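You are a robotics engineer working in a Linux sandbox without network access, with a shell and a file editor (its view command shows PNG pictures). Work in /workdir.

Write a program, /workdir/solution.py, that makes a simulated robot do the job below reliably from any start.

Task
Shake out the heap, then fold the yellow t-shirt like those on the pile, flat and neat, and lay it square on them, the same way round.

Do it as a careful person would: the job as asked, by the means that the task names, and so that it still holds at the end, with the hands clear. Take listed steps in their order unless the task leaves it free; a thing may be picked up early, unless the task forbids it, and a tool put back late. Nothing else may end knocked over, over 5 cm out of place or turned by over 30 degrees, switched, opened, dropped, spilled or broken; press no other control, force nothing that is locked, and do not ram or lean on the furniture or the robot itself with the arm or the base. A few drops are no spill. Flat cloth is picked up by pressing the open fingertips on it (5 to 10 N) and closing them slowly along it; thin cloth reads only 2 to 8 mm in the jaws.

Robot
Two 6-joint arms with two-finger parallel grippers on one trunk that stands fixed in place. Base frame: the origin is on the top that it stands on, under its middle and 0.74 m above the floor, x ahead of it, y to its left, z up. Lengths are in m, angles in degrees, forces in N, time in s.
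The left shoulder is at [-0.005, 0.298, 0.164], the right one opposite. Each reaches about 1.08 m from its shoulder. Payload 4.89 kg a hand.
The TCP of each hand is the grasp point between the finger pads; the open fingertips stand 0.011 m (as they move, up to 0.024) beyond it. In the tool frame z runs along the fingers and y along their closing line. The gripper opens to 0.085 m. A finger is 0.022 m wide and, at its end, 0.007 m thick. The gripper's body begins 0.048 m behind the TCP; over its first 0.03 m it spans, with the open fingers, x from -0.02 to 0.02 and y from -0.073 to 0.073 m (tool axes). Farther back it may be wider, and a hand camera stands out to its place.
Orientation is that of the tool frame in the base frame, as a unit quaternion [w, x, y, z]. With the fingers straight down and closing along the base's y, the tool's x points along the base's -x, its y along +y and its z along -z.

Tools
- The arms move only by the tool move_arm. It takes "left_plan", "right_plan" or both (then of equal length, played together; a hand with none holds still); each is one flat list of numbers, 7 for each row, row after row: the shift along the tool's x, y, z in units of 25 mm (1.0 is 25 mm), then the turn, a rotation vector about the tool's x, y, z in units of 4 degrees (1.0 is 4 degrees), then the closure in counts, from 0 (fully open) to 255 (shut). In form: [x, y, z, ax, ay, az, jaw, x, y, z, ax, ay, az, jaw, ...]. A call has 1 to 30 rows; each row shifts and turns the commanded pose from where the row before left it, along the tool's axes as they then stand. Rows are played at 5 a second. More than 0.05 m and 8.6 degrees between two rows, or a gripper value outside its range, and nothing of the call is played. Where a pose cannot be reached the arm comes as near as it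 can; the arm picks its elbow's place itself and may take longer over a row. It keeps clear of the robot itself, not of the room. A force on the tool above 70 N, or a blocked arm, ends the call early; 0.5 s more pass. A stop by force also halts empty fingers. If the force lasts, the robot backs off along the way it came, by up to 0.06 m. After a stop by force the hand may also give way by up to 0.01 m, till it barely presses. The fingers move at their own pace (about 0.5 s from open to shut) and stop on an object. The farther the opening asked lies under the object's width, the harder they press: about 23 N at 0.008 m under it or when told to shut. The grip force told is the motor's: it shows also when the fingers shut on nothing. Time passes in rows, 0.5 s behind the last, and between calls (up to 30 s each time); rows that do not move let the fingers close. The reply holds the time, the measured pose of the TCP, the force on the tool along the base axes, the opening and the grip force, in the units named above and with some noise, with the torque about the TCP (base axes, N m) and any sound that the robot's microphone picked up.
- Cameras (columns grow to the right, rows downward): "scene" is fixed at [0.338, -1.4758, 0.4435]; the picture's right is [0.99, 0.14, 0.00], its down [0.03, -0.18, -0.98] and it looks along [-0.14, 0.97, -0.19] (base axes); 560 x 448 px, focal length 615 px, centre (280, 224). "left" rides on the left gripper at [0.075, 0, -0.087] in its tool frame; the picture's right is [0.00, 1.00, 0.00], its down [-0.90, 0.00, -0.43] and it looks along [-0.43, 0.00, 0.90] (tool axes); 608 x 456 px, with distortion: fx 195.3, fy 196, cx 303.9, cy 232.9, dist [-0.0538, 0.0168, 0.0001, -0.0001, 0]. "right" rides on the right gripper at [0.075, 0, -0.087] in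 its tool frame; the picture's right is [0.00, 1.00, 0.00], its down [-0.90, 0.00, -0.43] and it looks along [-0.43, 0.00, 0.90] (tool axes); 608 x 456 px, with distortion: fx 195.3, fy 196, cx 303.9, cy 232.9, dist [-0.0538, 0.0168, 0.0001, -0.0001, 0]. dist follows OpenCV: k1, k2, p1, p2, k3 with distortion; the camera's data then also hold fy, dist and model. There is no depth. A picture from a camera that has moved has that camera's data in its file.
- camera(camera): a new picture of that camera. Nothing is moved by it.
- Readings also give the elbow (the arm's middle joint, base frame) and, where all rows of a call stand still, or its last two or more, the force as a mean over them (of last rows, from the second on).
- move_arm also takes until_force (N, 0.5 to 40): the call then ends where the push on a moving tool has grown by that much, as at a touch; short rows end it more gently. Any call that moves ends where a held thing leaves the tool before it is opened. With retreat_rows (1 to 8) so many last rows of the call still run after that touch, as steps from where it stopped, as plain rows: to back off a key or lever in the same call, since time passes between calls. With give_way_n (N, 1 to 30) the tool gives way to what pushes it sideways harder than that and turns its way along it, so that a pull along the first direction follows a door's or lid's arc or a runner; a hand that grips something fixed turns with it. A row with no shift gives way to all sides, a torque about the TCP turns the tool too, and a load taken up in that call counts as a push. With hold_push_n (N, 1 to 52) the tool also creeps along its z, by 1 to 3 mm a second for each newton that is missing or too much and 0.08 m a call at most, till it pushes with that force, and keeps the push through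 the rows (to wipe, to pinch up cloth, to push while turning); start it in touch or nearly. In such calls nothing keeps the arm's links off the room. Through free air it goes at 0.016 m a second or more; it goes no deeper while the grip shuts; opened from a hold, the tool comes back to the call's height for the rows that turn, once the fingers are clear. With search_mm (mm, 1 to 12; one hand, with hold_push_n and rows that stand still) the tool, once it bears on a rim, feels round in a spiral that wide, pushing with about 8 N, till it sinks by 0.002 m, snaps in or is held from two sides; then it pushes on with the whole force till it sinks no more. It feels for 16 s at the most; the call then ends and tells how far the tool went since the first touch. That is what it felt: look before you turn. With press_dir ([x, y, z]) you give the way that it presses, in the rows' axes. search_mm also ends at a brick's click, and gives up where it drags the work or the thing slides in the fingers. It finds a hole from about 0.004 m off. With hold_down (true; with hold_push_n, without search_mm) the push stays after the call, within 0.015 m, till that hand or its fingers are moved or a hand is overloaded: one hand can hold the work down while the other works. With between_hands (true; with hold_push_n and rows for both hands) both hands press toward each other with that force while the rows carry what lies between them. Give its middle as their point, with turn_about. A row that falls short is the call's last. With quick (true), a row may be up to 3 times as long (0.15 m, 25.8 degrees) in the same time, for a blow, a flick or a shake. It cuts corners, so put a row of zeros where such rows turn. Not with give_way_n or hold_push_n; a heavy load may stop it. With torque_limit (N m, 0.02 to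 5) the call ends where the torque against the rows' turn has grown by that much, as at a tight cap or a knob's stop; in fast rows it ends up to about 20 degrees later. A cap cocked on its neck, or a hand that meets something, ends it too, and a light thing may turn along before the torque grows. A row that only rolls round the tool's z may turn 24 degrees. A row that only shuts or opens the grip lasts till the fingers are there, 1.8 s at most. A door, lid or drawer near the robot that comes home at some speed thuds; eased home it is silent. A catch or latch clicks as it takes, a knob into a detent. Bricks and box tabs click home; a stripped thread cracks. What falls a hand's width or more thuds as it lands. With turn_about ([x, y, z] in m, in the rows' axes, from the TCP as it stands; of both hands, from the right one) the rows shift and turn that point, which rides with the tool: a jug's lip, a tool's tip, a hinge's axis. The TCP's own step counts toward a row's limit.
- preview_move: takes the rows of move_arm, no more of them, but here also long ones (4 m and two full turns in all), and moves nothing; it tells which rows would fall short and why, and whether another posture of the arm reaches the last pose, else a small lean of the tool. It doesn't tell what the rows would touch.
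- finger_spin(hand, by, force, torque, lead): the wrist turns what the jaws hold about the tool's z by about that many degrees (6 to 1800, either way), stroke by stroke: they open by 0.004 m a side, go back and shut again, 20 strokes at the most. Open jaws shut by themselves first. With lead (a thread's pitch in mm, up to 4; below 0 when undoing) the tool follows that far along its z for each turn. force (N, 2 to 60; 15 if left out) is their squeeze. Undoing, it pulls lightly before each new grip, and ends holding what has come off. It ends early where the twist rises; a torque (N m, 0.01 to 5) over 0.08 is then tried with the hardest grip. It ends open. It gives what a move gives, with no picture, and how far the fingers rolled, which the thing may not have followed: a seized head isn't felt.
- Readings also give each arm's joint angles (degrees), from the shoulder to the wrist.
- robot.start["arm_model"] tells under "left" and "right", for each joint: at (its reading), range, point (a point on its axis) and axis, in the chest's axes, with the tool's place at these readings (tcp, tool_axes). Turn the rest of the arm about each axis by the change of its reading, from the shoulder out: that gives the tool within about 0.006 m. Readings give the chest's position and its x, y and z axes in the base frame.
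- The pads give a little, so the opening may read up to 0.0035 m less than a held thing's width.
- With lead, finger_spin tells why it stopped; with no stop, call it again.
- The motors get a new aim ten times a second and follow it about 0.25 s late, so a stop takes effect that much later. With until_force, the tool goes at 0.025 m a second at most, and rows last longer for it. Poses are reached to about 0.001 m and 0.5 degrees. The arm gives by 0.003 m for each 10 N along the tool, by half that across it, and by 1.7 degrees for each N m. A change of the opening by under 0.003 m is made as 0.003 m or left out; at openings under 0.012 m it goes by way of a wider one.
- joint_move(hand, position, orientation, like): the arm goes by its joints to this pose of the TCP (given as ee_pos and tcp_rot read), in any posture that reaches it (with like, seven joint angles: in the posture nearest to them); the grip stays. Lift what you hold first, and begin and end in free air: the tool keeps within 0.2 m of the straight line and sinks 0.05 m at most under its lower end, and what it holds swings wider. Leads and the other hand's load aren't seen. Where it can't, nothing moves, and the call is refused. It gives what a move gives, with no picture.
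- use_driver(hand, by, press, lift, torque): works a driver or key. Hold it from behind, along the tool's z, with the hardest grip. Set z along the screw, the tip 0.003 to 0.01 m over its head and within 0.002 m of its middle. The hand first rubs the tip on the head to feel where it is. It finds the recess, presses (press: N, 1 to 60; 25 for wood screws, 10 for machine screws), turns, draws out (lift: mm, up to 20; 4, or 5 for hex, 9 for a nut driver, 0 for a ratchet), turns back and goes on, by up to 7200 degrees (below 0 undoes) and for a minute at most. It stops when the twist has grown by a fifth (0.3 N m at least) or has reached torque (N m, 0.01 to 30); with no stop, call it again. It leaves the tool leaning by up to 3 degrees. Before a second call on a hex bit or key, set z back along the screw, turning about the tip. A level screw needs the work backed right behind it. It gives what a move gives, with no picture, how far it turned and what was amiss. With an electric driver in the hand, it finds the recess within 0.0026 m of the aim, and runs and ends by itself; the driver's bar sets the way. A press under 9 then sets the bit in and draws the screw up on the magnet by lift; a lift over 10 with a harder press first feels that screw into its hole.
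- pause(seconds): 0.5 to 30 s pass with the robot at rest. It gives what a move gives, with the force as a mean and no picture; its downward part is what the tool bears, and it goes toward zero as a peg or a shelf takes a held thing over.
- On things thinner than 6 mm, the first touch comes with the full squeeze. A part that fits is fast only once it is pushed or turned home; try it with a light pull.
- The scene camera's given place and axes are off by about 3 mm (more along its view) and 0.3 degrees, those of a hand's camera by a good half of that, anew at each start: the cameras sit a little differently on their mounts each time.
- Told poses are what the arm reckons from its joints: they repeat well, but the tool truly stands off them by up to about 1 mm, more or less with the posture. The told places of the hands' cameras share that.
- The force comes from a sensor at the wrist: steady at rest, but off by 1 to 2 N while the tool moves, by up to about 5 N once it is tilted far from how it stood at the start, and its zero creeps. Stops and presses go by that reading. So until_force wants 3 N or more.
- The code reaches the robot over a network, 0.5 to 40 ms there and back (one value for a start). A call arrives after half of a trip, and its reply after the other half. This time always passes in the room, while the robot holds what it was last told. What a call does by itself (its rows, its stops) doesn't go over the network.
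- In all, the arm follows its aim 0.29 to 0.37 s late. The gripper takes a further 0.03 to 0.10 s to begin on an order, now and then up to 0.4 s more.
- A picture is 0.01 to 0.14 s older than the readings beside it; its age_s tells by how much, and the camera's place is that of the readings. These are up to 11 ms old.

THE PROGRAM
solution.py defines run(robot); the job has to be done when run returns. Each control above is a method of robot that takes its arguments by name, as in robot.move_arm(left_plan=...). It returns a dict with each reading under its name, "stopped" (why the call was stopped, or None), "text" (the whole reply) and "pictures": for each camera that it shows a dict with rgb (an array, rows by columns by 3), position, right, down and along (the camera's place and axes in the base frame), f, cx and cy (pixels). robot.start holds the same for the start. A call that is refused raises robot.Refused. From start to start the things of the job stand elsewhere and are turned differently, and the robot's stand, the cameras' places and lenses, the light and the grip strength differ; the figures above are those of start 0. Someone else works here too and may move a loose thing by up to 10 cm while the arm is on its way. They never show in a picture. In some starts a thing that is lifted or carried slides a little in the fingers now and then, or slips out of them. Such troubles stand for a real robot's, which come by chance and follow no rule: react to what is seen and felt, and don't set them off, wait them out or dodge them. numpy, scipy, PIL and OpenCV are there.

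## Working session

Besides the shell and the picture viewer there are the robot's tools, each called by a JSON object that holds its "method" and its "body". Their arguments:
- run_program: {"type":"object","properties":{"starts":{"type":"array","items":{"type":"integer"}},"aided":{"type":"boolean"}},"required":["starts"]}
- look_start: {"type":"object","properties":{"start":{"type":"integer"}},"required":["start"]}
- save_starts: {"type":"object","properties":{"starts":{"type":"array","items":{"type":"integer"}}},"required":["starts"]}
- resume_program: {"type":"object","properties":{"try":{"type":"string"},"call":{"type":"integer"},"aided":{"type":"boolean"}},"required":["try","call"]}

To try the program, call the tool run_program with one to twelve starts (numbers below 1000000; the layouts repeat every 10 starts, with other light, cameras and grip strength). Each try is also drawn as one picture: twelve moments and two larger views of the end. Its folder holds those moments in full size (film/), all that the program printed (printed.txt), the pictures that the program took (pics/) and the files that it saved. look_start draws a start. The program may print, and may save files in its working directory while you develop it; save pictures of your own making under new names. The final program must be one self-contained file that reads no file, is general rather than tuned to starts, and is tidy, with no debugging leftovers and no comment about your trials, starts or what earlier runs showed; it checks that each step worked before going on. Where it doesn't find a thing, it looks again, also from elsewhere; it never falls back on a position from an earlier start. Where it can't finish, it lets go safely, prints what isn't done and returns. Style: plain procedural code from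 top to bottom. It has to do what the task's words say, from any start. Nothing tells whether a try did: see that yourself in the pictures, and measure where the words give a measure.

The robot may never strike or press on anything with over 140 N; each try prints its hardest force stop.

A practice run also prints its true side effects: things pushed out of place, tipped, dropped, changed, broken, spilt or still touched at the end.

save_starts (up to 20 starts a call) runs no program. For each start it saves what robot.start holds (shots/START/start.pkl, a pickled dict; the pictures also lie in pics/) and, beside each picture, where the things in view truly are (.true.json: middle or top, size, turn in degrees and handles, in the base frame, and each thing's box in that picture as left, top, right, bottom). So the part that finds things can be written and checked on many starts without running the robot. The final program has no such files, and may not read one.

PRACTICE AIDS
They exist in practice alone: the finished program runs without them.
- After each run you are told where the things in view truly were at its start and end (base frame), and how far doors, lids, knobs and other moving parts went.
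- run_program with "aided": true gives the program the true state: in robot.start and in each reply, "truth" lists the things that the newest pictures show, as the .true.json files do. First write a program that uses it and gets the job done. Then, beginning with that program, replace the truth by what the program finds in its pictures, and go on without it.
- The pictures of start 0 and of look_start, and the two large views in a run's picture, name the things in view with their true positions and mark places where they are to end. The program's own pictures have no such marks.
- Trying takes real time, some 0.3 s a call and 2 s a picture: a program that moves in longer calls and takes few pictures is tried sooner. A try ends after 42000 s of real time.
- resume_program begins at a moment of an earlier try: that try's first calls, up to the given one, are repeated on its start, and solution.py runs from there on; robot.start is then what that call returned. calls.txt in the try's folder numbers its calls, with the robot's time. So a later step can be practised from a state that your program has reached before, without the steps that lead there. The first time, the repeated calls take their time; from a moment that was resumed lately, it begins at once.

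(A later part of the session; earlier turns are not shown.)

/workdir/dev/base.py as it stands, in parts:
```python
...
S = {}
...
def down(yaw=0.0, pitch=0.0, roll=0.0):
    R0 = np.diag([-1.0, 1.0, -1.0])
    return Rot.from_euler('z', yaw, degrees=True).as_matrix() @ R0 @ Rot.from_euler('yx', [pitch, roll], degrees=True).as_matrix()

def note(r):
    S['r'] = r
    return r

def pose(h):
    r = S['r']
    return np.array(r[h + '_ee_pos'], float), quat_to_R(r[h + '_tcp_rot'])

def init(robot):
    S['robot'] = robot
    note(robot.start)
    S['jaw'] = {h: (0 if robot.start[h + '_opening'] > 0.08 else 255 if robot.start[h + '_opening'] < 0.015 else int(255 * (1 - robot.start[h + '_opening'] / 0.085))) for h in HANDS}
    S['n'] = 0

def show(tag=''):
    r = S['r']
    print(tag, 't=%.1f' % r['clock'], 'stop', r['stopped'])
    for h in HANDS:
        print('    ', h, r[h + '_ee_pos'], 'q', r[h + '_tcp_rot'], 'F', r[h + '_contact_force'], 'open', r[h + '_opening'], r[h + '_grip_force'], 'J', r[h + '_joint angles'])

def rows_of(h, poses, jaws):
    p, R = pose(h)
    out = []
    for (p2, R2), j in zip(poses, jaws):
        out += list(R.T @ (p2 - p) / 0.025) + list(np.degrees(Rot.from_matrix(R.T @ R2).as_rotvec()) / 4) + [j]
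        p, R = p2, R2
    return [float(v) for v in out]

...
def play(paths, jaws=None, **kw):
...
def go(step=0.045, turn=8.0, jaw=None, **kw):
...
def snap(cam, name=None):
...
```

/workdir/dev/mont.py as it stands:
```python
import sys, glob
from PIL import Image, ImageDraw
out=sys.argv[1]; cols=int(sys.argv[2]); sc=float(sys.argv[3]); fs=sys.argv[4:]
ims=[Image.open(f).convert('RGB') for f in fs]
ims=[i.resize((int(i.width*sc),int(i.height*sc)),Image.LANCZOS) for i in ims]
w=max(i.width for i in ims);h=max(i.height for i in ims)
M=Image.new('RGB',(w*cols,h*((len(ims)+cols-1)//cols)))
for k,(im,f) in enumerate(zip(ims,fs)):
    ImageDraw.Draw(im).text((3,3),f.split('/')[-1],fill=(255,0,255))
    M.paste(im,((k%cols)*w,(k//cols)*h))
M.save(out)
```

View /tmp/a.png

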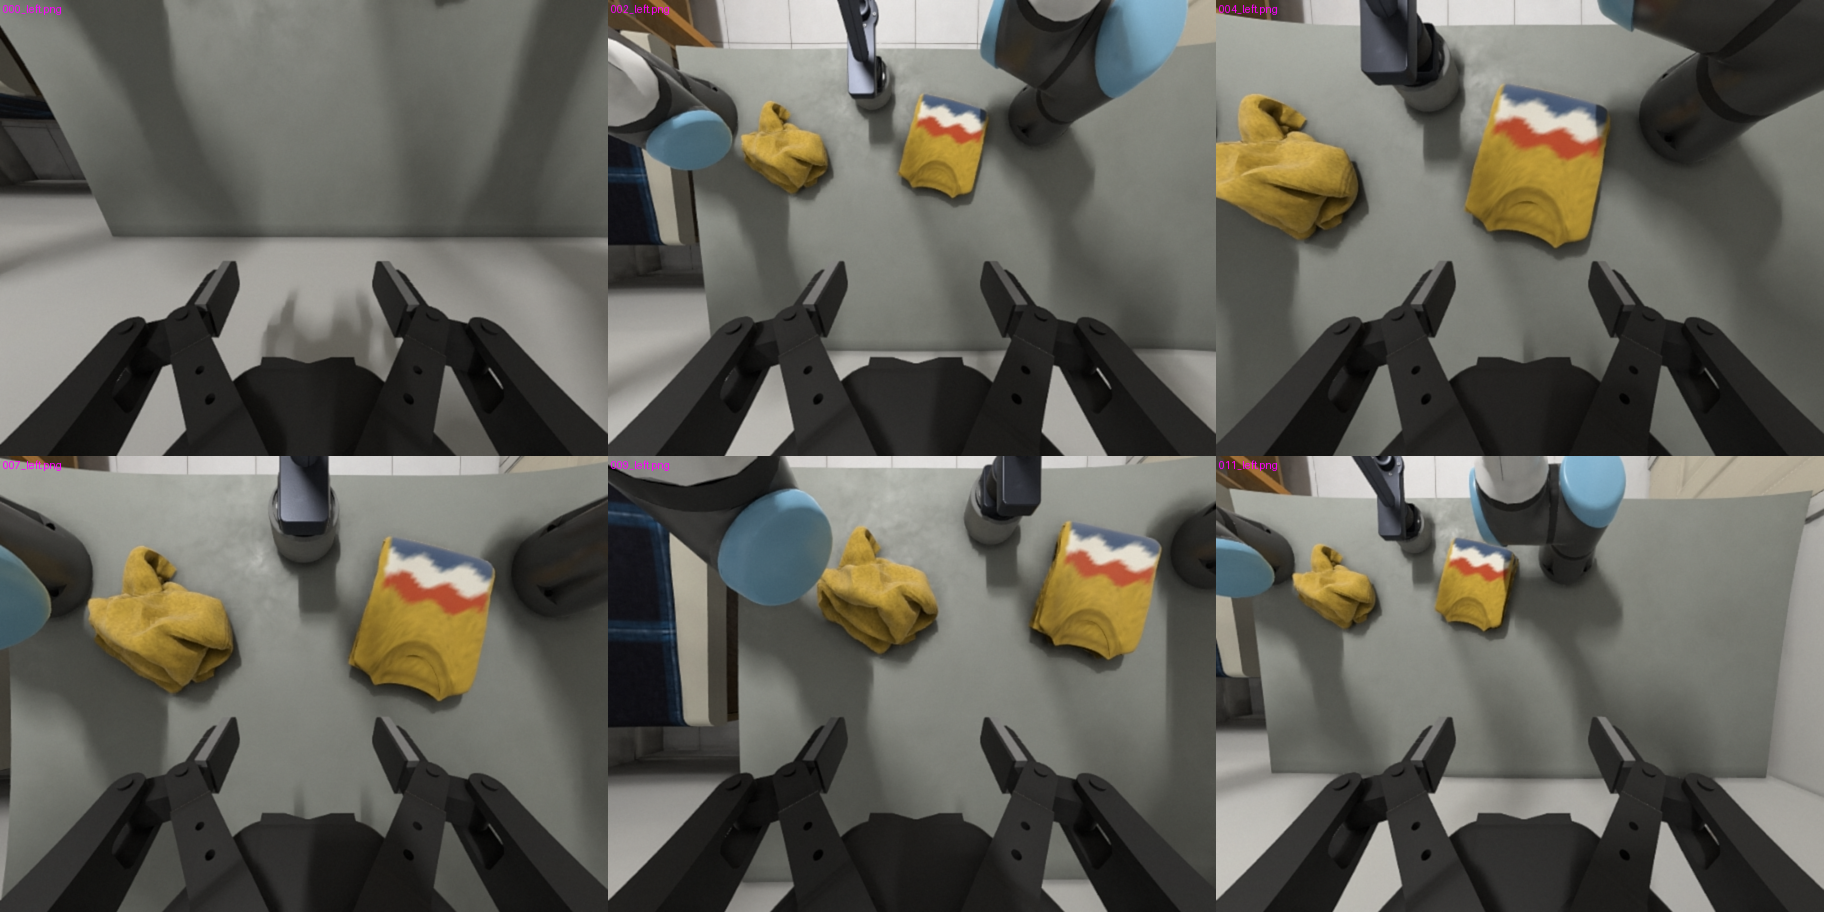

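View /workdir/runs/003_start0/film.png

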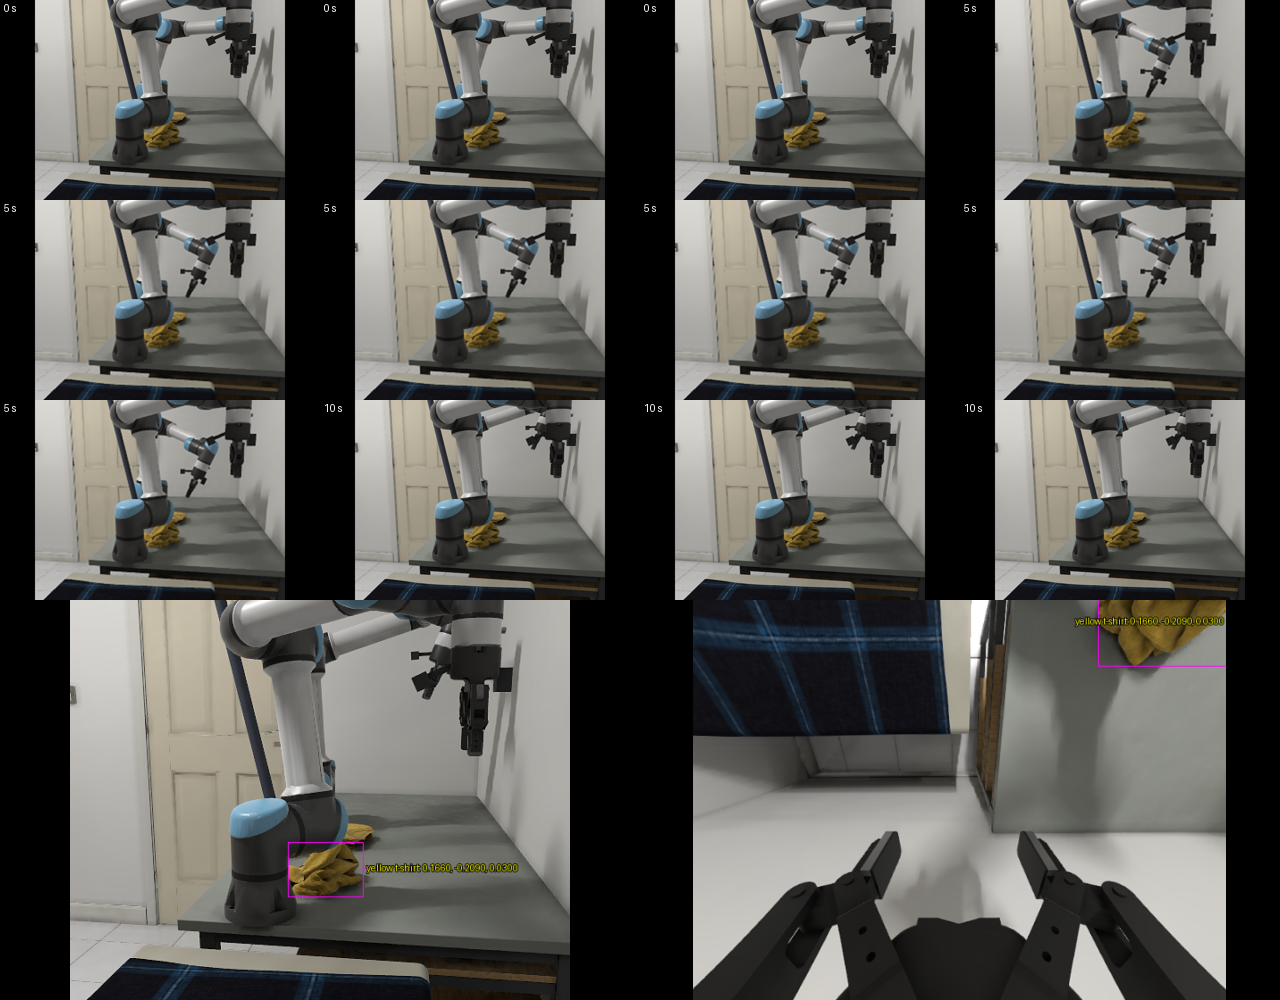

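```bash
cd /workdir && cat > dev/vis.py <<'EOF'
import numpy as np, cv2, pickle, json
def load(f):
    if f.endswith('.pkl'):
        return pickle.load(open(f,'rb'))['pic']
    p=json.load(open(f[:-4]+'.json')); p={k:(np.array(v) if isinstance(v,list) else v) for k,v in p.items()}
    p['rgb']=cv2.imread(f)[:,:,::-1].copy(); return p
def project(pic,P):
    d=np.asarray(P,float)-pic['position']
    z=d@pic['along']; zz=np.where(z>1e-3,z,1e-3)
    x=d@pic['right']/zz; y=d@pic['down']/zz
    if 'dist' in pic:
        k1,k2,p1,p2,k3=pic['dist']; r2=np.minimum(x*x+y*y,6)
        k=1+k1*r2+k2*r2*r2
        x,y=x*k+2*p1*x*y+p2*(r2+2*x*x), y*k+p1*(r2+2*y*y)+2*p2*x*y
    return np.stack([x*pic['f']+pic['cx'], y*pic.get('fy',pic['f'])+pic['cy']],-1)
def ray(pic,uv):
    uv=np.asarray(uv,float)
    x0=(uv[...,0]-pic['cx'])/pic['f']; y0=(uv[...,1]-pic['cy'])/pic.get('fy',pic['f'])
    x,y=x0,y0
    if 'dist' in pic:
        k1,k2=pic['dist'][:2]
        for _ in range(12):
            r2=x*x+y*y; k=1+k1*r2+k2*r2*r2; x,y=x0/k,y0/k
    return x[...,None]*pic['right']+y[...,None]*pic['down']+pic['along']
def on_plane(pic,uv,z=0.0):
    d=ray(pic,uv); return pic['position']+d*((z-pic['position'][2])/d[...,2:3])
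def topview(pic,x0=-0.1,x1=0.7,y0=-0.55,y1=0.65,z=0.0,res=0.0015,grid=True):
    X,Y=np.meshgrid(np.arange(x0,x1,res),np.arange(y0,y1,res),indexing='ij')
    uv=project(pic,np.stack([X,Y,np.full_like(X,z)],-1)).astype(np.float32)
    im=cv2.remap(pic['rgb'],uv[...,0],uv[...,1],cv2.INTER_CUBIC)
    if grid:
        for x in np.arange(np.ceil(x0*10)/10,x1,0.1):
            cv2.putText(im,'%.1f'%x,(2,int((x-x0)/res)+4),0,0.4,(255,0,255))
            for y in np.arange(np.ceil(y0*10)/10,y1,0.1):
                cv2.circle(im,(int(round((y-y0)/res)),int(round((x-x0)/res))),1,(255,0,255),-1)
        for y in np.arange(np.ceil(y0*10)/10,y1,0.1):
            cv2.putText(im,'%.1f'%y,(int((y-y0)/res)-12,12),0,0.4,(255,0,255))
    return im
def save(f,im): cv2.imwrite(f,im[:,:,::-1])
EOF
cd dev && python3 -c "
from vis import *
p=load('../runs/003_start0/snap_005_left.pkl')
a=topview(p,y1=1.3)
p=load('../runs/003_start0/snap_002_left.pkl')
b=topview(p,0,0.32,0.0,0.32,z=0.042,res=0.0006)
p=load('../runs/003_start0/snap_004_left.pkl')
c=topview(p,0,0.32,0.0,0.32,z=0.042,res=0.0006)
M=np.zeros((a.shape[0]+b.shape[0],a.shape[1],3),np.uint8); M[:a.shape[0]]=a; M[a.shape[0]:,:b.shape[1]]=b;M[a.shape[0]:,b.shape[1]:2*b.shape[1]]=c
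save('/tmp/a.png',M)
for i in range(10):
    s=pickle.load(open(f'../shots/{i}/start.pkl','rb'))
    print(s['arm_model']['left']['point'][0],s['arm_model']['right']['point'][0],s['chest position'])
"
```

```text
[0.06, 0.42, 0.0] [0.06, -0.42, 0.0] [-0.0, 0.0001, 0.164]
[0.06, 0.42, 0.0] [0.06, -0.42, 0.0] [0.0, 0.0002, 0.164]
[0.06, 0.42, 0.0] [0.06, -0.42, 0.0] [0.0001, 0.0002, 0.1641]
[0.06, 0.42, 0.0] [0.06, -0.42, 0.0] [-0.0, 0.0001, 0.1639]
[0.06, 0.42, 0.0] [0.06, -0.42, 0.0] [-0.0001, -0.0, 0.1641]
[0.06, 0.42, 0.0] [0.06, -0.42, 0.0] [0.0, 0.0001, 0.1641]
[0.06, 0.42, 0.0] [0.06, -0.42, 0.0] [-0.0, 0.0, 0.1639]
[0.06, 0.42, 0.0] [0.06, -0.42, 0.0] [-0.0001, 0.0001, 0.1639]
[0.06, 0.42, 0.0] [0.06, -0.42, 0.0] [0.0001, -0.0, 0.1639]
[0.06, 0.42, 0.0] [0.06, -0.42, 0.0] [0.0001, -0.0001, 0.1638]
```

View /tmp/a.png

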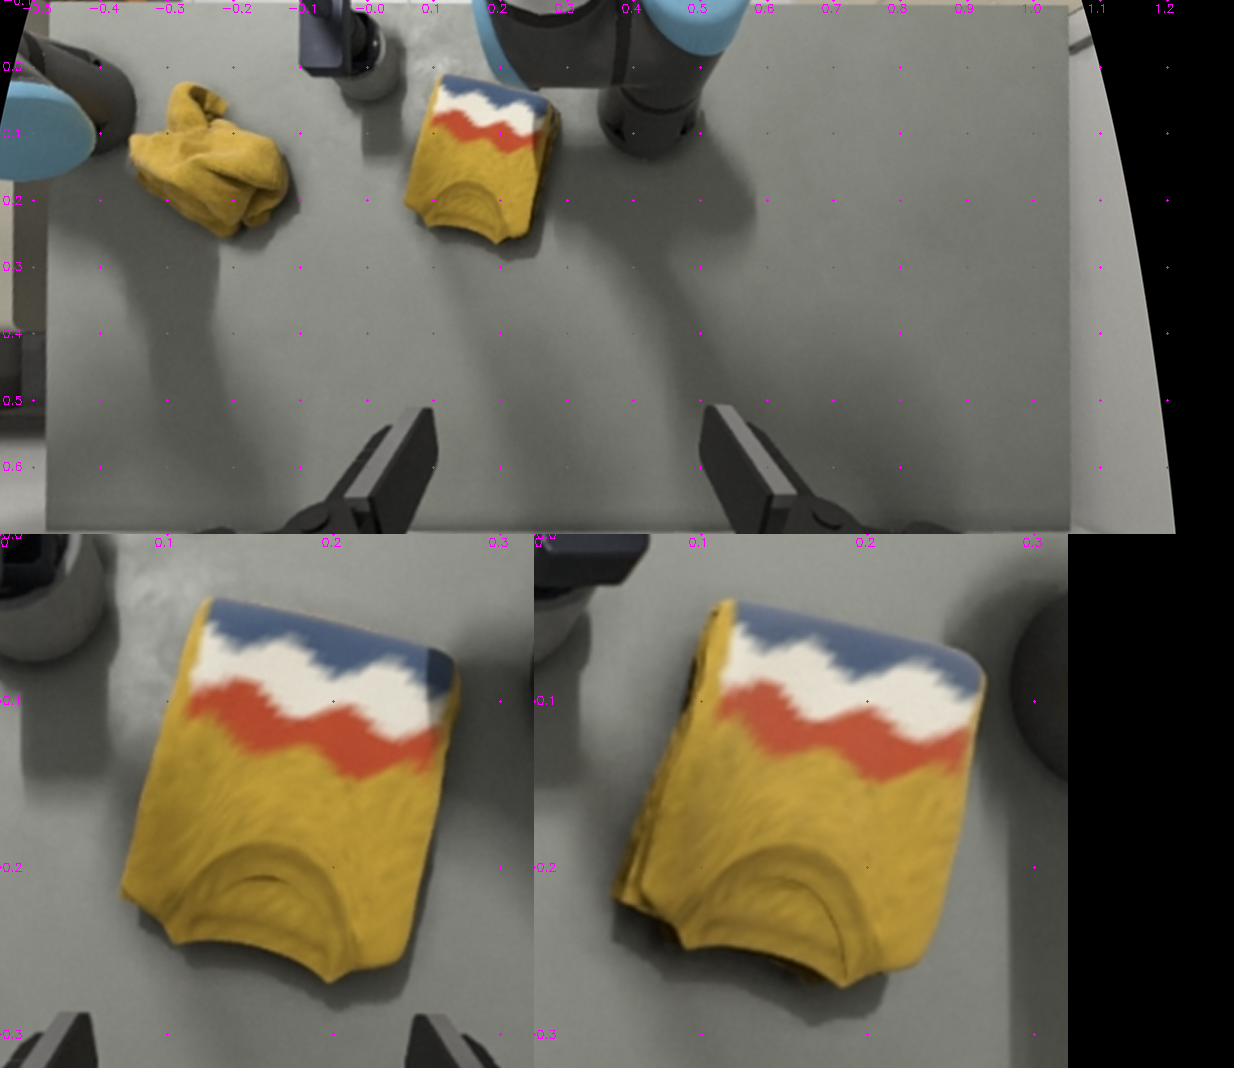

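```bash
cd /workdir && cat > dev/kin.py <<'EOF'
import numpy as np, pickle
from scipy.spatial.transform import Rotation as Rot
st=pickle.load(open('/workdir/shots/0/start.pkl','rb'))
AM=st['arm_model']; CH=np.array([0,0,0.164])
IDX=[0,1,3,4,5,6]
def fk(h,q):
    m=AM[h]; R=np.eye(3); t=np.zeros(3); pts=[]; axs=[]
    for k,i in enumerate(IDX):
        p=np.array(m['point'][i])+CH; a=np.array(m['axis'][i]); a=a/np.linalg.norm(a)
        pts.append(R@p+t); axs.append(R@a)
        r=Rot.from_rotvec(a*np.radians(q[k]-m['at'][i])).as_matrix()
        t=R@(p-r@p)+t; R=R@r
    return R@(np.array(m['tcp'])+CH)+t, R@np.array(m['tool_axes']).T, np.array(pts), np.array(axs)
def q0(h): return np.array([AM[h]['at'][i] for i in IDX])
def rng(h): return np.array([AM[h]['range'][i] for i in IDX])
def ik(h,p,R,q,it=30):
    q=np.array(q,float)
    for _ in range(it):
        P,RR,pts,axs=fk(h,q)
        e=np.r_[p-P,0.3*Rot.from_matrix(R@RR.T).as_rotvec()]
        if np.linalg.norm(e)<2e-4: break
        J=np.r_[np.cross(axs,P-pts).T,0.3*axs.T]
        dq=np.degrees(J.T@np.linalg.solve(J@J.T+1e-4*np.eye(6),e))
        q+=dq*min(1,15/np.abs(dq).max())
    return q,np.linalg.norm(e)
def follow(h,p,R,q=None,n=12):
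    q=q0(h) if q is None else q
    P,RR,_,_=fk(h,q); rv=Rot.from_matrix(RR.T@R).as_rotvec()
    for t in np.arange(1,n+1)/n:
        q,e=ik(h,P+(np.array(p)-P)*t,RR@Rot.from_rotvec(rv*t).as_matrix(),q)
    return q,e
EOF
cd dev && python3 -c "
from kin import *
from base import down
np.set_printoptions(precision=3,suppress=True,linewidth=200)
q,e=follow('left',[0.35,0.1,0.4],down(0,20)); print(q,e)
for h,p,R in [('left',[0.17,-0.2,0.02],down()),('left',[0.4,0.1,0.6],down()),('left',[0.4,0.1,0.7],down()),('left',[0.4,0.0,0.6],down()),('right',[0.17,-0.2,0.02],down()),('right',[0.3,-0.3,0.3],down(90,-65)),('right',[0.4,-0.3,0.3],down(90,-65)),('right',[0.4,-0.3,0.3],down(-90,65)),('right',[0.4,-0.3,0.3],down(-90,115)),('right',[0.4,0.0,0.1],down(0,0,90)),('right',[0.4,0.0,0.1],down(0,0,-90))]:
    q,e=follow(h,p,R); print(h,p,'z',R[:,2],'x',R[:,0],q,round(e,4)); print(fk(h,q)[2][2:].ravel())
"
```

```text
[24.833 -1.079 80.822 61.464 81.734 23.499] 0.0001731561757815459
left [0.17, -0.2, 0.02] z [ 0.  0. -1.] x [-1.  0.  0.] [ 67.655  31.872 100.231 132.098  90.001  67.645] 0.0
[ 0.139  0.21   0.525  0.249 -0.059  0.262  0.132 -0.108  0.262  0.17  -0.2    0.162]
left [0.4, 0.1, 0.6] z [ 0.  0. -1.] x [-1.  0.  0.] [26.595  6.826 42.386 49.208 90.001 26.585] 0.0
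[0.102 0.391 0.586 0.367 0.258 0.842 0.311 0.145 0.842 0.4   0.1   0.742]
left [0.4, 0.1, 0.7] z [ 0.  0. -1.] x [-1.  0.  0.] [26.405 18.969 10.159 29.984 89.862 26.396] 0.0334
[0.181 0.352 0.566 0.352 0.267 0.908 0.295 0.154 0.908 0.386 0.108 0.81 ]
left [0.4, 0.0, 0.6] z [ 0.  0. -1.] x [-1.  0.  0.] [36.657 20.55  23.855 44.405 90.001 36.647] 0.0001
[ 0.176  0.325  0.562  0.396  0.162  0.842  0.32   0.06   0.842  0.4   -0.     0.742]
right [0.17, -0.2, 0.02] z [ 0.  0. -1.] x [-1.  0.  0.] [ 30.394 -19.756 160.171 140.415  89.996  30.395] 0.0002
[-0.067 -0.487  0.564  0.148 -0.36   0.262  0.084 -0.251  0.262  0.17  -0.2    0.162]
right [0.3, -0.3, 0.3] z [ 0.     0.906 -0.423] x [-0.    -0.423 -0.906] [ -53.546  -30.785  126.684   36.002   57.411 -162.664] 0.0
[-0.064 -0.241  0.529  0.168 -0.554  0.489  0.27  -0.479  0.489  0.3   -0.429  0.36 ]
right [0.4, -0.3, 0.3] z [ 0.     0.906 -0.423] x [-0.    -0.423 -0.906] [ -38.52   -15.452  118.921   50.295   44.834 -152.035] 0.0
[-0.024 -0.344  0.574  0.274 -0.581  0.482  0.353 -0.482  0.482  0.4   -0.429  0.36 ]
right [0.4, -0.3, 0.3] z [-0.     0.906 -0.423] x [-0.     0.423  0.906] [-38.533 -15.459 118.933  50.289  44.846  27.952] 0.0
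[-0.024 -0.344  0.574  0.274 -0.581  0.482  0.353 -0.482  0.482  0.4   -0.429  0.36 ]
right [0.4, -0.3, 0.3] z [-0.     0.906  0.423] x [ 0.    -0.423  0.906] [-38.535  17.293 120.881  11.354  44.84  -27.957] 0.0
[ 0.163 -0.493  0.57   0.368 -0.656  0.278  0.447 -0.557  0.278  0.4   -0.429  0.24 ]
right [0.4, 0.0, 0.1] z [ 0. -1. -0.] x [-1.  0.  0.] [ 52.439  62.071  52.513  24.589 127.559  89.997] 0.0001
[ 0.283 -0.118  0.363  0.501  0.165  0.2    0.4    0.242  0.2    0.4    0.142  0.1  ]
right [0.4, 0.0, 0.1] z [ 0.  1. -0.] x [-1.  0.  0.] [  7.184  57.586 122.296 269.907   7.185  90.022] 0.0
[ 0.415 -0.368  0.392  0.416 -0.368 -0.     0.4   -0.242 -0.     0.4   -0.142  0.1  ]
```

```bash
cd /workdir && cat > dev/e2.py <<'EOF'
def hold(h, jaw, n=4, **kw):
    return play({h: [pose(h)] * n}, {h: [jaw] * n}, **kw)

def run(robot):
    init(robot)
    t=time.time()
    c = robot.start['truth'][0]['centre']
    go(left=([0.3, -0.1, 0.25], down(0, 0)), right=([0.4, -0.55, 0.35], down(0,0)))
    go(left=([c[0], c[1], 0.16], down(0, 0)))
    snap('left')
    go(left=([c[0], c[1], 0.09], None))
    show('a'); print(time.time()-t)
    go(left=([c[0], c[1], 0.05], None), until_force=5)
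    show('b'); print(time.time()-t)
    hold('left', 255)
    show('c'); print(time.time()-t)
    snap('left')
    go(left=([0.25, -0.15, 0.3], None), step=0.03)
    show('d'); print(time.time()-t)
    go(left=([0.4, 0.05, 0.6], None), right=([0.4, -0.35, 0.3], down(-90, 115)), step=0.03)
    show('e'); print(time.time()-t)
    snap('right'); snap('scene'); print(S['truth'])
    go(left=([0.4, 0.05, 0.6], down(90)))
    snap('right'); snap('scene'); print(S['truth'])
    show('f'); print(time.time()-t)
EOF
cat dev/base.py dev/e2.py > solution.py
```

```text
(no output)
```

{"method": "run_program", "body": {"starts": [2,9], "aided": true}}

```text
start 2: the program ran to its end; ended at 16 s after 14 calls; force stops 0; side effects: none; picture: runs/004_start2/film.png
truly, at the start (base frame, m): yellow t-shirt middle [0.166, -0.209, 0.03], its own corners (two of the hem, then the upper outer ends) [[0.203, -0.225, 0.001], [0.151, -0.228, 0.001], [0.053, -0.229, 0.001], [0.206, -0.15, 0.001]], the middle of its top edge [0.147, -0.223, 0.046], 20% lying open
truly, at the end (base frame, m): yellow t-shirt middle [0.166, -0.209, 0.03], its own corners (two of the hem, then the upper outer ends) [[0.203, -0.225, 0.001], [0.151, -0.228, 0.001], [0.053, -0.229, 0.001], [0.206, -0.15, 0.001]], the middle of its top edge [0.147, -0.223, 0.046], 20% lying open
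 90.0, 62.9]
     right [0.4004, -0.5496, 0.3503] q [0.001, 0.0, 1.0, 0.0] F [0.1, -0.1, -0.7] open 0.0852 0.1 J [-42.5, -21.0, 0.0, 106.4, 85.5, 90.0, -42.4]
14.037015914916992
b t=4.9 stop None
     left [0.2121, -0.1723, 0.1914] q [0.0, 0.001, 1.0, 0.0] F [-0.3, 0.0, -0.4] open 0.0852 0.0 J [62.9, 17.6, 0.0, 92.6, 110.3, 90.0, 62.9]
     right [0.4004, -0.5496, 0.3503] q [0.001, 0.0, 1.0, 0.0] F [0.4, 0.1, -1.0] open 0.0852 0.0 J [-42.5, -21.0, 0.0, 106.4, 85.5, 90.0, -42.4]
16.84325408935547
c t=6.8 stop None
     left [0.2121, -0.1723, 0.1913] q [0.0, 0.001, 1.0, 0.0] F [-0.1, 0.3, -0.3] open 0.0 26.1 J [62.9, 17.6, 0.0, 92.6, 110.3, 90.0, 62.9]
     right [0.4005, -0.5495, 0.3502] q [0.001, 0.0, 1.0, 0.0] F [0.4, -0.1, -1.0] open 0.0852 0.0 J [-42.4, -21.0, 0.0, 106.4, 85.5, 90.0, -42.4]
23.429670333862305
d t=8.3 stop None
     left [0.2505, -0.1494, 0.3002] q [0.0, 0.001, 1.0, -0.001] F [0.0, 0.2, 0.0] open 0.0 25.7 J [58.6, 12.9, 0.0, 82.4, 95.4, 90.0, 58.5]
     right [0.4005, -0.5495, 0.3502] q [0.001, 0.0, 1.0, 0.0] F [0.6, -0.4, -0.9] open 0.0852 0.1 J [-42.4, -21.0, 0.0, 106.4, 85.5, 90.0, -42.4]
30.483710765838623
e t=12.4 stop None
     left [0.3999, 0.0502, 0.5997] q [0.0, 0.001, 1.0, -0.001] F [-0.5, -0.1, 0.0] open 0.0 25.5 J [31.9, 12.6, 0.0, 35.3, 48.0, 89.9, 31.8]
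     right [0.4004, -0.3506, 0.2998] q [-0.596, 0.381, 0.378, 0.597] F [0.5, 3.4, -2.7] open 0.0852 0.2 J [-45.0, 18.4, 0.0, 118.7, 13.4, 50.0, -22.9]
46.27587580680847
[{'name': 'yellow t-shirt', 'centre': [0.166, -0.209, 0.03], 'corners': [[0.17, -0.314, 0.003], [0.258, -0.209, 0.007], [0.193, -0.104, 0.03], [0.043, -0.23, 0.023]], 'top_z': 0.097, 'own_corners': [[0.203, -0.225, 0.001], [0.151, -0.228, 0.001], [0.053, -0.229, 0.001], [0.206, -0.15, 0.001]], 'lies_open': 0.2, 'neck': [0.147, -0.223, 0.046]}]
[{'name': 'yellow t-shirt', 'centre': [0.166, -0.209, 0.03], 'corners': [[0.17, -0.314, 0.003], [0.258, -0.209, 0.007], [0.193, -0.104, 0.03], [0.043, -0.23, 0.023]], 'top_z': 0.097, 'own_corners': [[0.203, -0.225, 0.001], [0.151, -0.228, 0.001], [0.053, -0.229, 0.001], [0.206, -0.15, 0.001]], 'lies_open': 0.2, 'neck': [0.147, -0.223, 0.046]}]
f t=15.6 stop None
     left [0.4001, 0.0502, 0.6002] q [0.0, 0.708, -0.706, 0.0] F [-0.5, 0.0, -0.1] open 0.0 25.8 J [31.9, 12.8, 0.0, 34.9, 47.7, 90.0, 122.1]
     right [0.4004, -0.3505, 0.2998] q [0.596, -0.381, -0.379, -0.596] F [0.4, 3.2, -2.6] open 0.0852 0.2 J [-45.0, 18.4, 0.0, 118.6, 13.5, 50.0, -22.9]
58.90018391609192

start 9: the program ran to its end; ended at 16 s after 14 calls; force stops 0; side effects: none; picture: runs/004_start9/film.png
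truly, at the start (base frame, m): yellow t-shirt middle [0.137, -0.201, 0.03], its own corners (two of the hem, then the upper outer ends) [[0.145, -0.272, 0.002], [0.139, -0.217, 0.001], [0.239, -0.165, 0.001], [0.062, -0.261, 0.001]], the middle of its top edge [0.164, -0.115, 0.004], 20% lying open
truly, at the end (base frame, m): yellow t-shirt middle [0.137, -0.201, 0.03], its own corners (two of the hem, then the upper outer ends) [[0.145, -0.272, 0.002], [0.139, -0.217, 0.001], [0.239, -0.165, 0.001], [0.062, -0.261, 0.001]], the middle of its top edge [0.164, -0.115, 0.004], 20% lying open
.0, 63.5]
     right [0.4003, -0.5502, 0.35] q [0.0, 0.001, 1.0, -0.001] F [0.0, -0.3, -0.1] open 0.0851 0.0 J [-42.5, -21.0, 0.0, 106.4, 85.5, 90.0, -42.4]
15.395637512207031
b t=5.1 stop None
     left [0.2008, -0.1616, 0.1951] q [0.0, 0.0, 1.0, 0.0] F [0.0, 0.4, 0.0] open 0.0851 0.1 J [63.4, 15.8, 0.0, 94.5, 110.3, 90.0, 63.5]
     right [0.4003, -0.5502, 0.35] q [0.0, 0.001, 1.0, -0.001] F [0.1, -0.5, 0.1] open 0.0851 0.0 J [-42.5, -21.0, 0.0, 106.4, 85.5, 90.0, -42.4]
18.184189319610596
c t=7.2 stop None
     left [0.2008, -0.1619, 0.1944] q [0.0, 0.0, 1.0, 0.0] F [0.7, 0.1, 0.3] open 0.0 22.4 J [63.4, 15.8, 0.0, 94.6, 110.4, 90.0, 63.5]
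     right [0.4003, -0.5502, 0.35] q [0.0, 0.001, 1.0, -0.001] F [-0.1, -0.5, 0.3] open 0.0851 0.1 J [-42.5, -21.0, 0.0, 106.4, 85.5, 90.0, -42.4]
25.503279447555542
d t=8.8 stop None
     left [0.2498, -0.1491, 0.2996] q [-0.001, 0.0, 1.0, 0.0] F [-0.2, -0.4, -0.3] open 0.0 22.7 J [58.6, 12.8, 0.0, 82.5, 95.4, 89.9, 58.6]
     right [0.4003, -0.5502, 0.35] q [0.0, 0.0, 1.0, -0.001] F [-0.2, -0.7, 0.0] open 0.0851 0.1 J [-42.5, -21.0, 0.0, 106.4, 85.5, 90.0, -42.4]
32.20754408836365
e t=12.9 stop None
     left [0.4001, 0.0496, 0.6006] q [0.0, 0.0, 1.0, -0.001] F [0.3, 0.2, -0.1] open 0.0 21.8 J [31.9, 12.8, 0.0, 34.8, 47.7, 89.9, 31.9]
     right [0.4001, -0.3496, 0.3006] q [-0.596, 0.381, 0.378, 0.597] F [2.3, 0.1, -0.8] open 0.0851 0.1 J [-44.9, 18.3, 0.0, 118.7, 13.3, 49.9, -23.1]
45.72307991981506
[{'name': 'yellow t-shirt', 'centre': [0.137, -0.201, 0.03], 'corners': [[0.135, -0.31, 0.011], [0.251, -0.161, 0.008], [0.155, -0.105, 0.003], [0.048, -0.215, 0.009]], 'top_z': 0.098, 'own_corners': [[0.145, -0.272, 0.002], [0.139, -0.217, 0.001], [0.239, -0.165, 0.001], [0.062, -0.261, 0.001]], 'lies_open': 0.2, 'neck': [0.164, -0.115, 0.004]}]
[{'name': 'yellow t-shirt', 'centre': [0.137, -0.201, 0.03], 'corners': [[0.135, -0.31, 0.011], [0.251, -0.161, 0.008], [0.155, -0.105, 0.003], [0.048, -0.215, 0.009]], 'top_z': 0.098, 'own_corners': [[0.145, -0.272, 0.002], [0.139, -0.217, 0.001], [0.239, -0.165, 0.001], [0.062, -0.261, 0.001]], 'lies_open': 0.2, 'neck': [0.164, -0.115, 0.004]}]
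f t=16.1 stop None
     left [0.4002, 0.0496, 0.6002] q [0.001, 0.708, -0.706, -0.001] F [-0.1, -0.2, 0.5] open 0.0 22.7 J [32.0, 13.0, 0.0, 34.7, 47.6, 90.0, 122.2]
     right [0.3999, -0.3496, 0.3006] q [-0.596, 0.381, 0.379, 0.597] F [2.4, -0.2, -0.5] open 0.0851 0.0 J [-44.9, 18.2, 0.0, 118.7, 13.3, 49.9, -23.0]
61.631730794906616
```

```bash
ls /workdir/runs
```

```text
002_start0
003_start0
004_start2
004_start9
```

```bash
cd /workdir; head -5 runs/004_start2/printed.txt; ls -l --time-style=full-iso runs/004_start*/{printed.txt,solution.py,film.png}; python3 dev/mont.py /tmp/a.png 3 0.8 runs/004_start9/pics/0[0-9][1-9]*.png  runs/004_start9/film/0[2-4]*
```

```text
a t=4.0 stop None
     left [0.2122, -0.1723, 0.1914] q [0.0, 0.001, 1.0, 0.0] F [0.0, 0.0, -0.2] open 0.0852 0.0 J [62.9, 17.6, 0.0, 92.6, 110.3, 90.0, 62.9]
     right [0.4004, -0.5496, 0.3503] q [0.001, 0.0, 1.0, 0.0] F [0.1, -0.1, -0.7] open 0.0852 0.1 J [-42.5, -21.0, 0.0, 106.4, 85.5, 90.0, -42.4]
14.037015914916992
b t=4.9 stop None
-rw-r--r-- 1 agent agent 709025 1970-01-01 00:00:00.000000000 +0000 runs/004_start2/film.png
-rw-r--r-- 1 agent agent   2646 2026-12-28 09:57:59.958255833 +0000 runs/004_start2/printed.txt
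-rw-r--r-- 1 agent agent   3930 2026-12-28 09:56:59.018029877 +0000 runs/004_start2/solution.py
-rw-r--r-- 1 agent agent 781725 1970-01-01 00:00:00.000000000 +0000 runs/004_start9/film.png
-rw-r--r-- 1 agent agent   2646 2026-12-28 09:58:08.228911580 +0000 runs/004_start9/printed.txt
-rw-r--r-- 1 agent agent   3930 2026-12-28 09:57:04.449248429 +0000 runs/004_start9/solution.py
```

View /tmp/a.png

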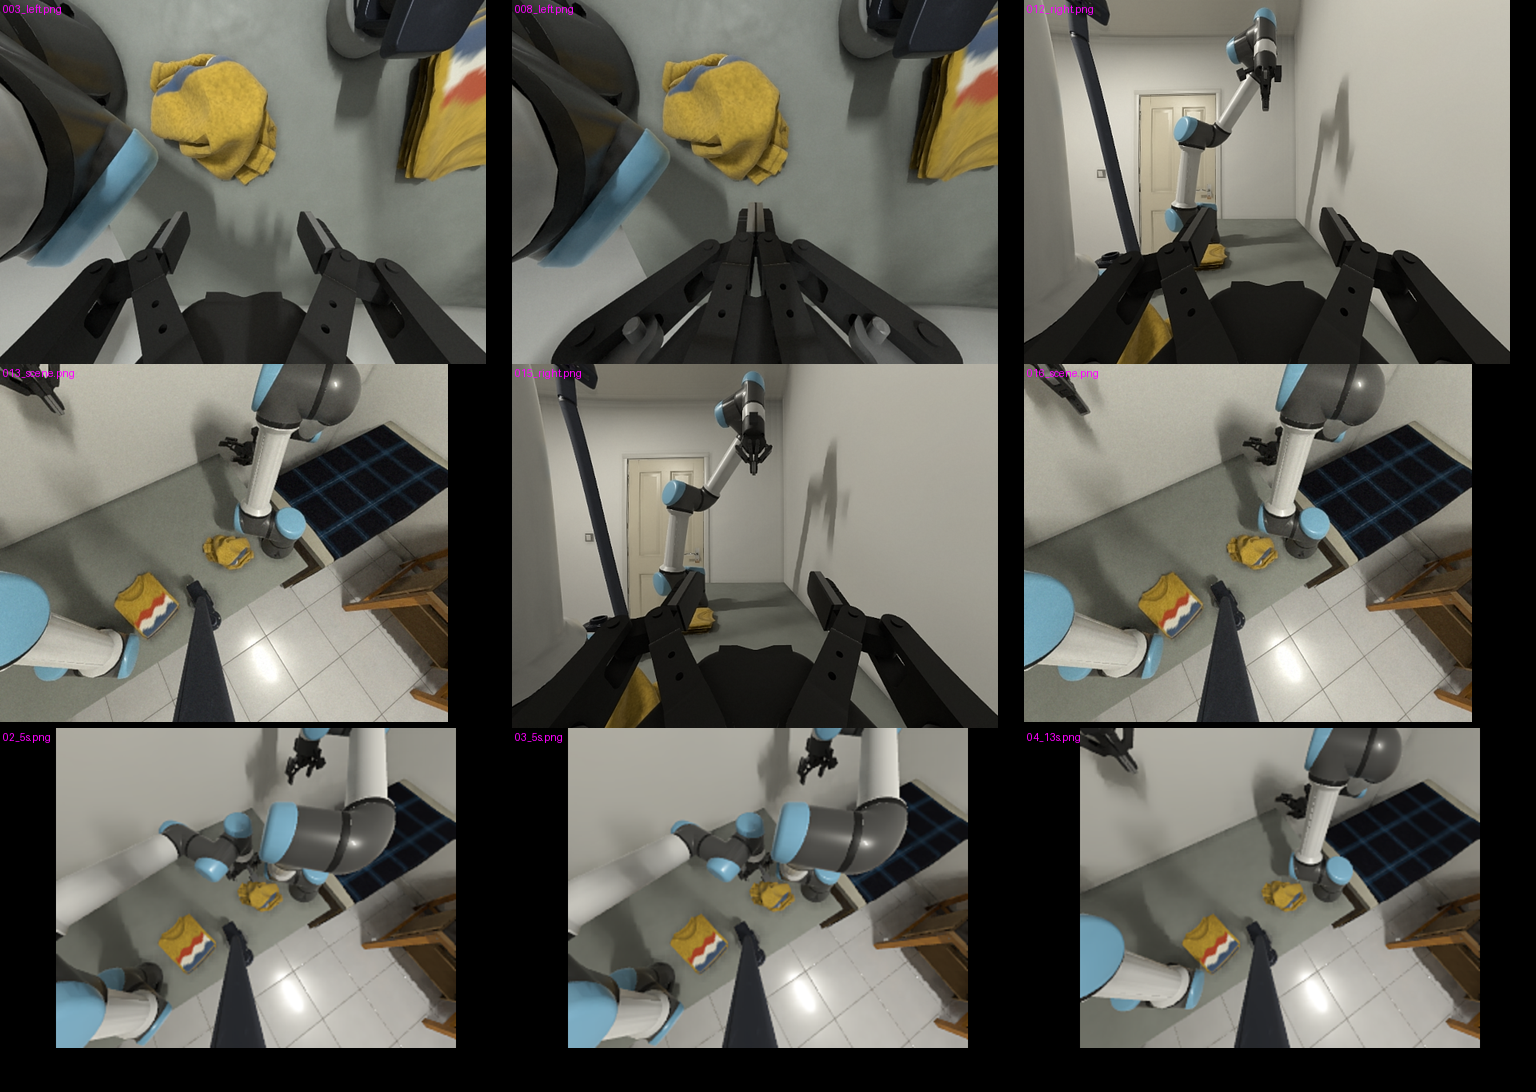

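```bash
cd /workdir && python3 - <<'EOF'
s=open('dev/base.py').read()
s=s.replace("""    S['r'] = r
    return r
""","""    S['r'] = r
    for l in r['text'].split('\\n'):
        if not l.startswith(('clock', 'left_', 'right_', 'chest')) and 'joints allow' not in l:
            print('   >>', l)
    return r
""")
s+='''
def hold(h, jaw, n=4, **kw):
    return play({h: [pose(h)] * n}, {h: [jaw] * n}, **kw)
'''
open('dev/base.py','w').write(s)
EOF
cat > dev/e2.py <<'EOF'
def run(robot):
    init(robot)
    t=time.time()
    c = robot.start['truth'][0]['centre']
    go(left=([0.3, -0.1, 0.25], down(0, 0)), right=([0.2, -0.9, 0.4], down(-60,0)))
    r = robot.preview_move(left_plan=rows_of('left', [(np.array([c[0], c[1], 0.02]), down())], [0]))
    print(r)
    go(left=([c[0], c[1], 0.16], down(0, 0)))
    snap('left')
    go(left=([c[0], c[1], 0.09], None))
    show('a'); print(time.time()-t)
    go(left=([c[0], c[1], 0.05], None), until_force=5)
    show('b'); print(time.time()-t)
    hold('left', 255)
    show('c'); print(time.time()-t)
    snap('left')
    go(left=([0.25, -0.15, 0.3], None), step=0.03)
    show('d'); print(time.time()-t)
    go(left=([0.4, 0.05, 0.6], None), right=([0.4, -0.45, 0.3], down(-90, 115)), step=0.03)
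    show('e'); print(time.time()-t)
    snap('right'); snap('scene'); print(S['truth'])
    go(left=([0.4, 0.05, 0.6], down(90)))
    snap('right'); snap('scene'); print(S['truth'])
    show('f'); print(time.time()-t)
EOF
cat dev/base.py dev/e2.py > solution.py
```

```text
(no output)
```

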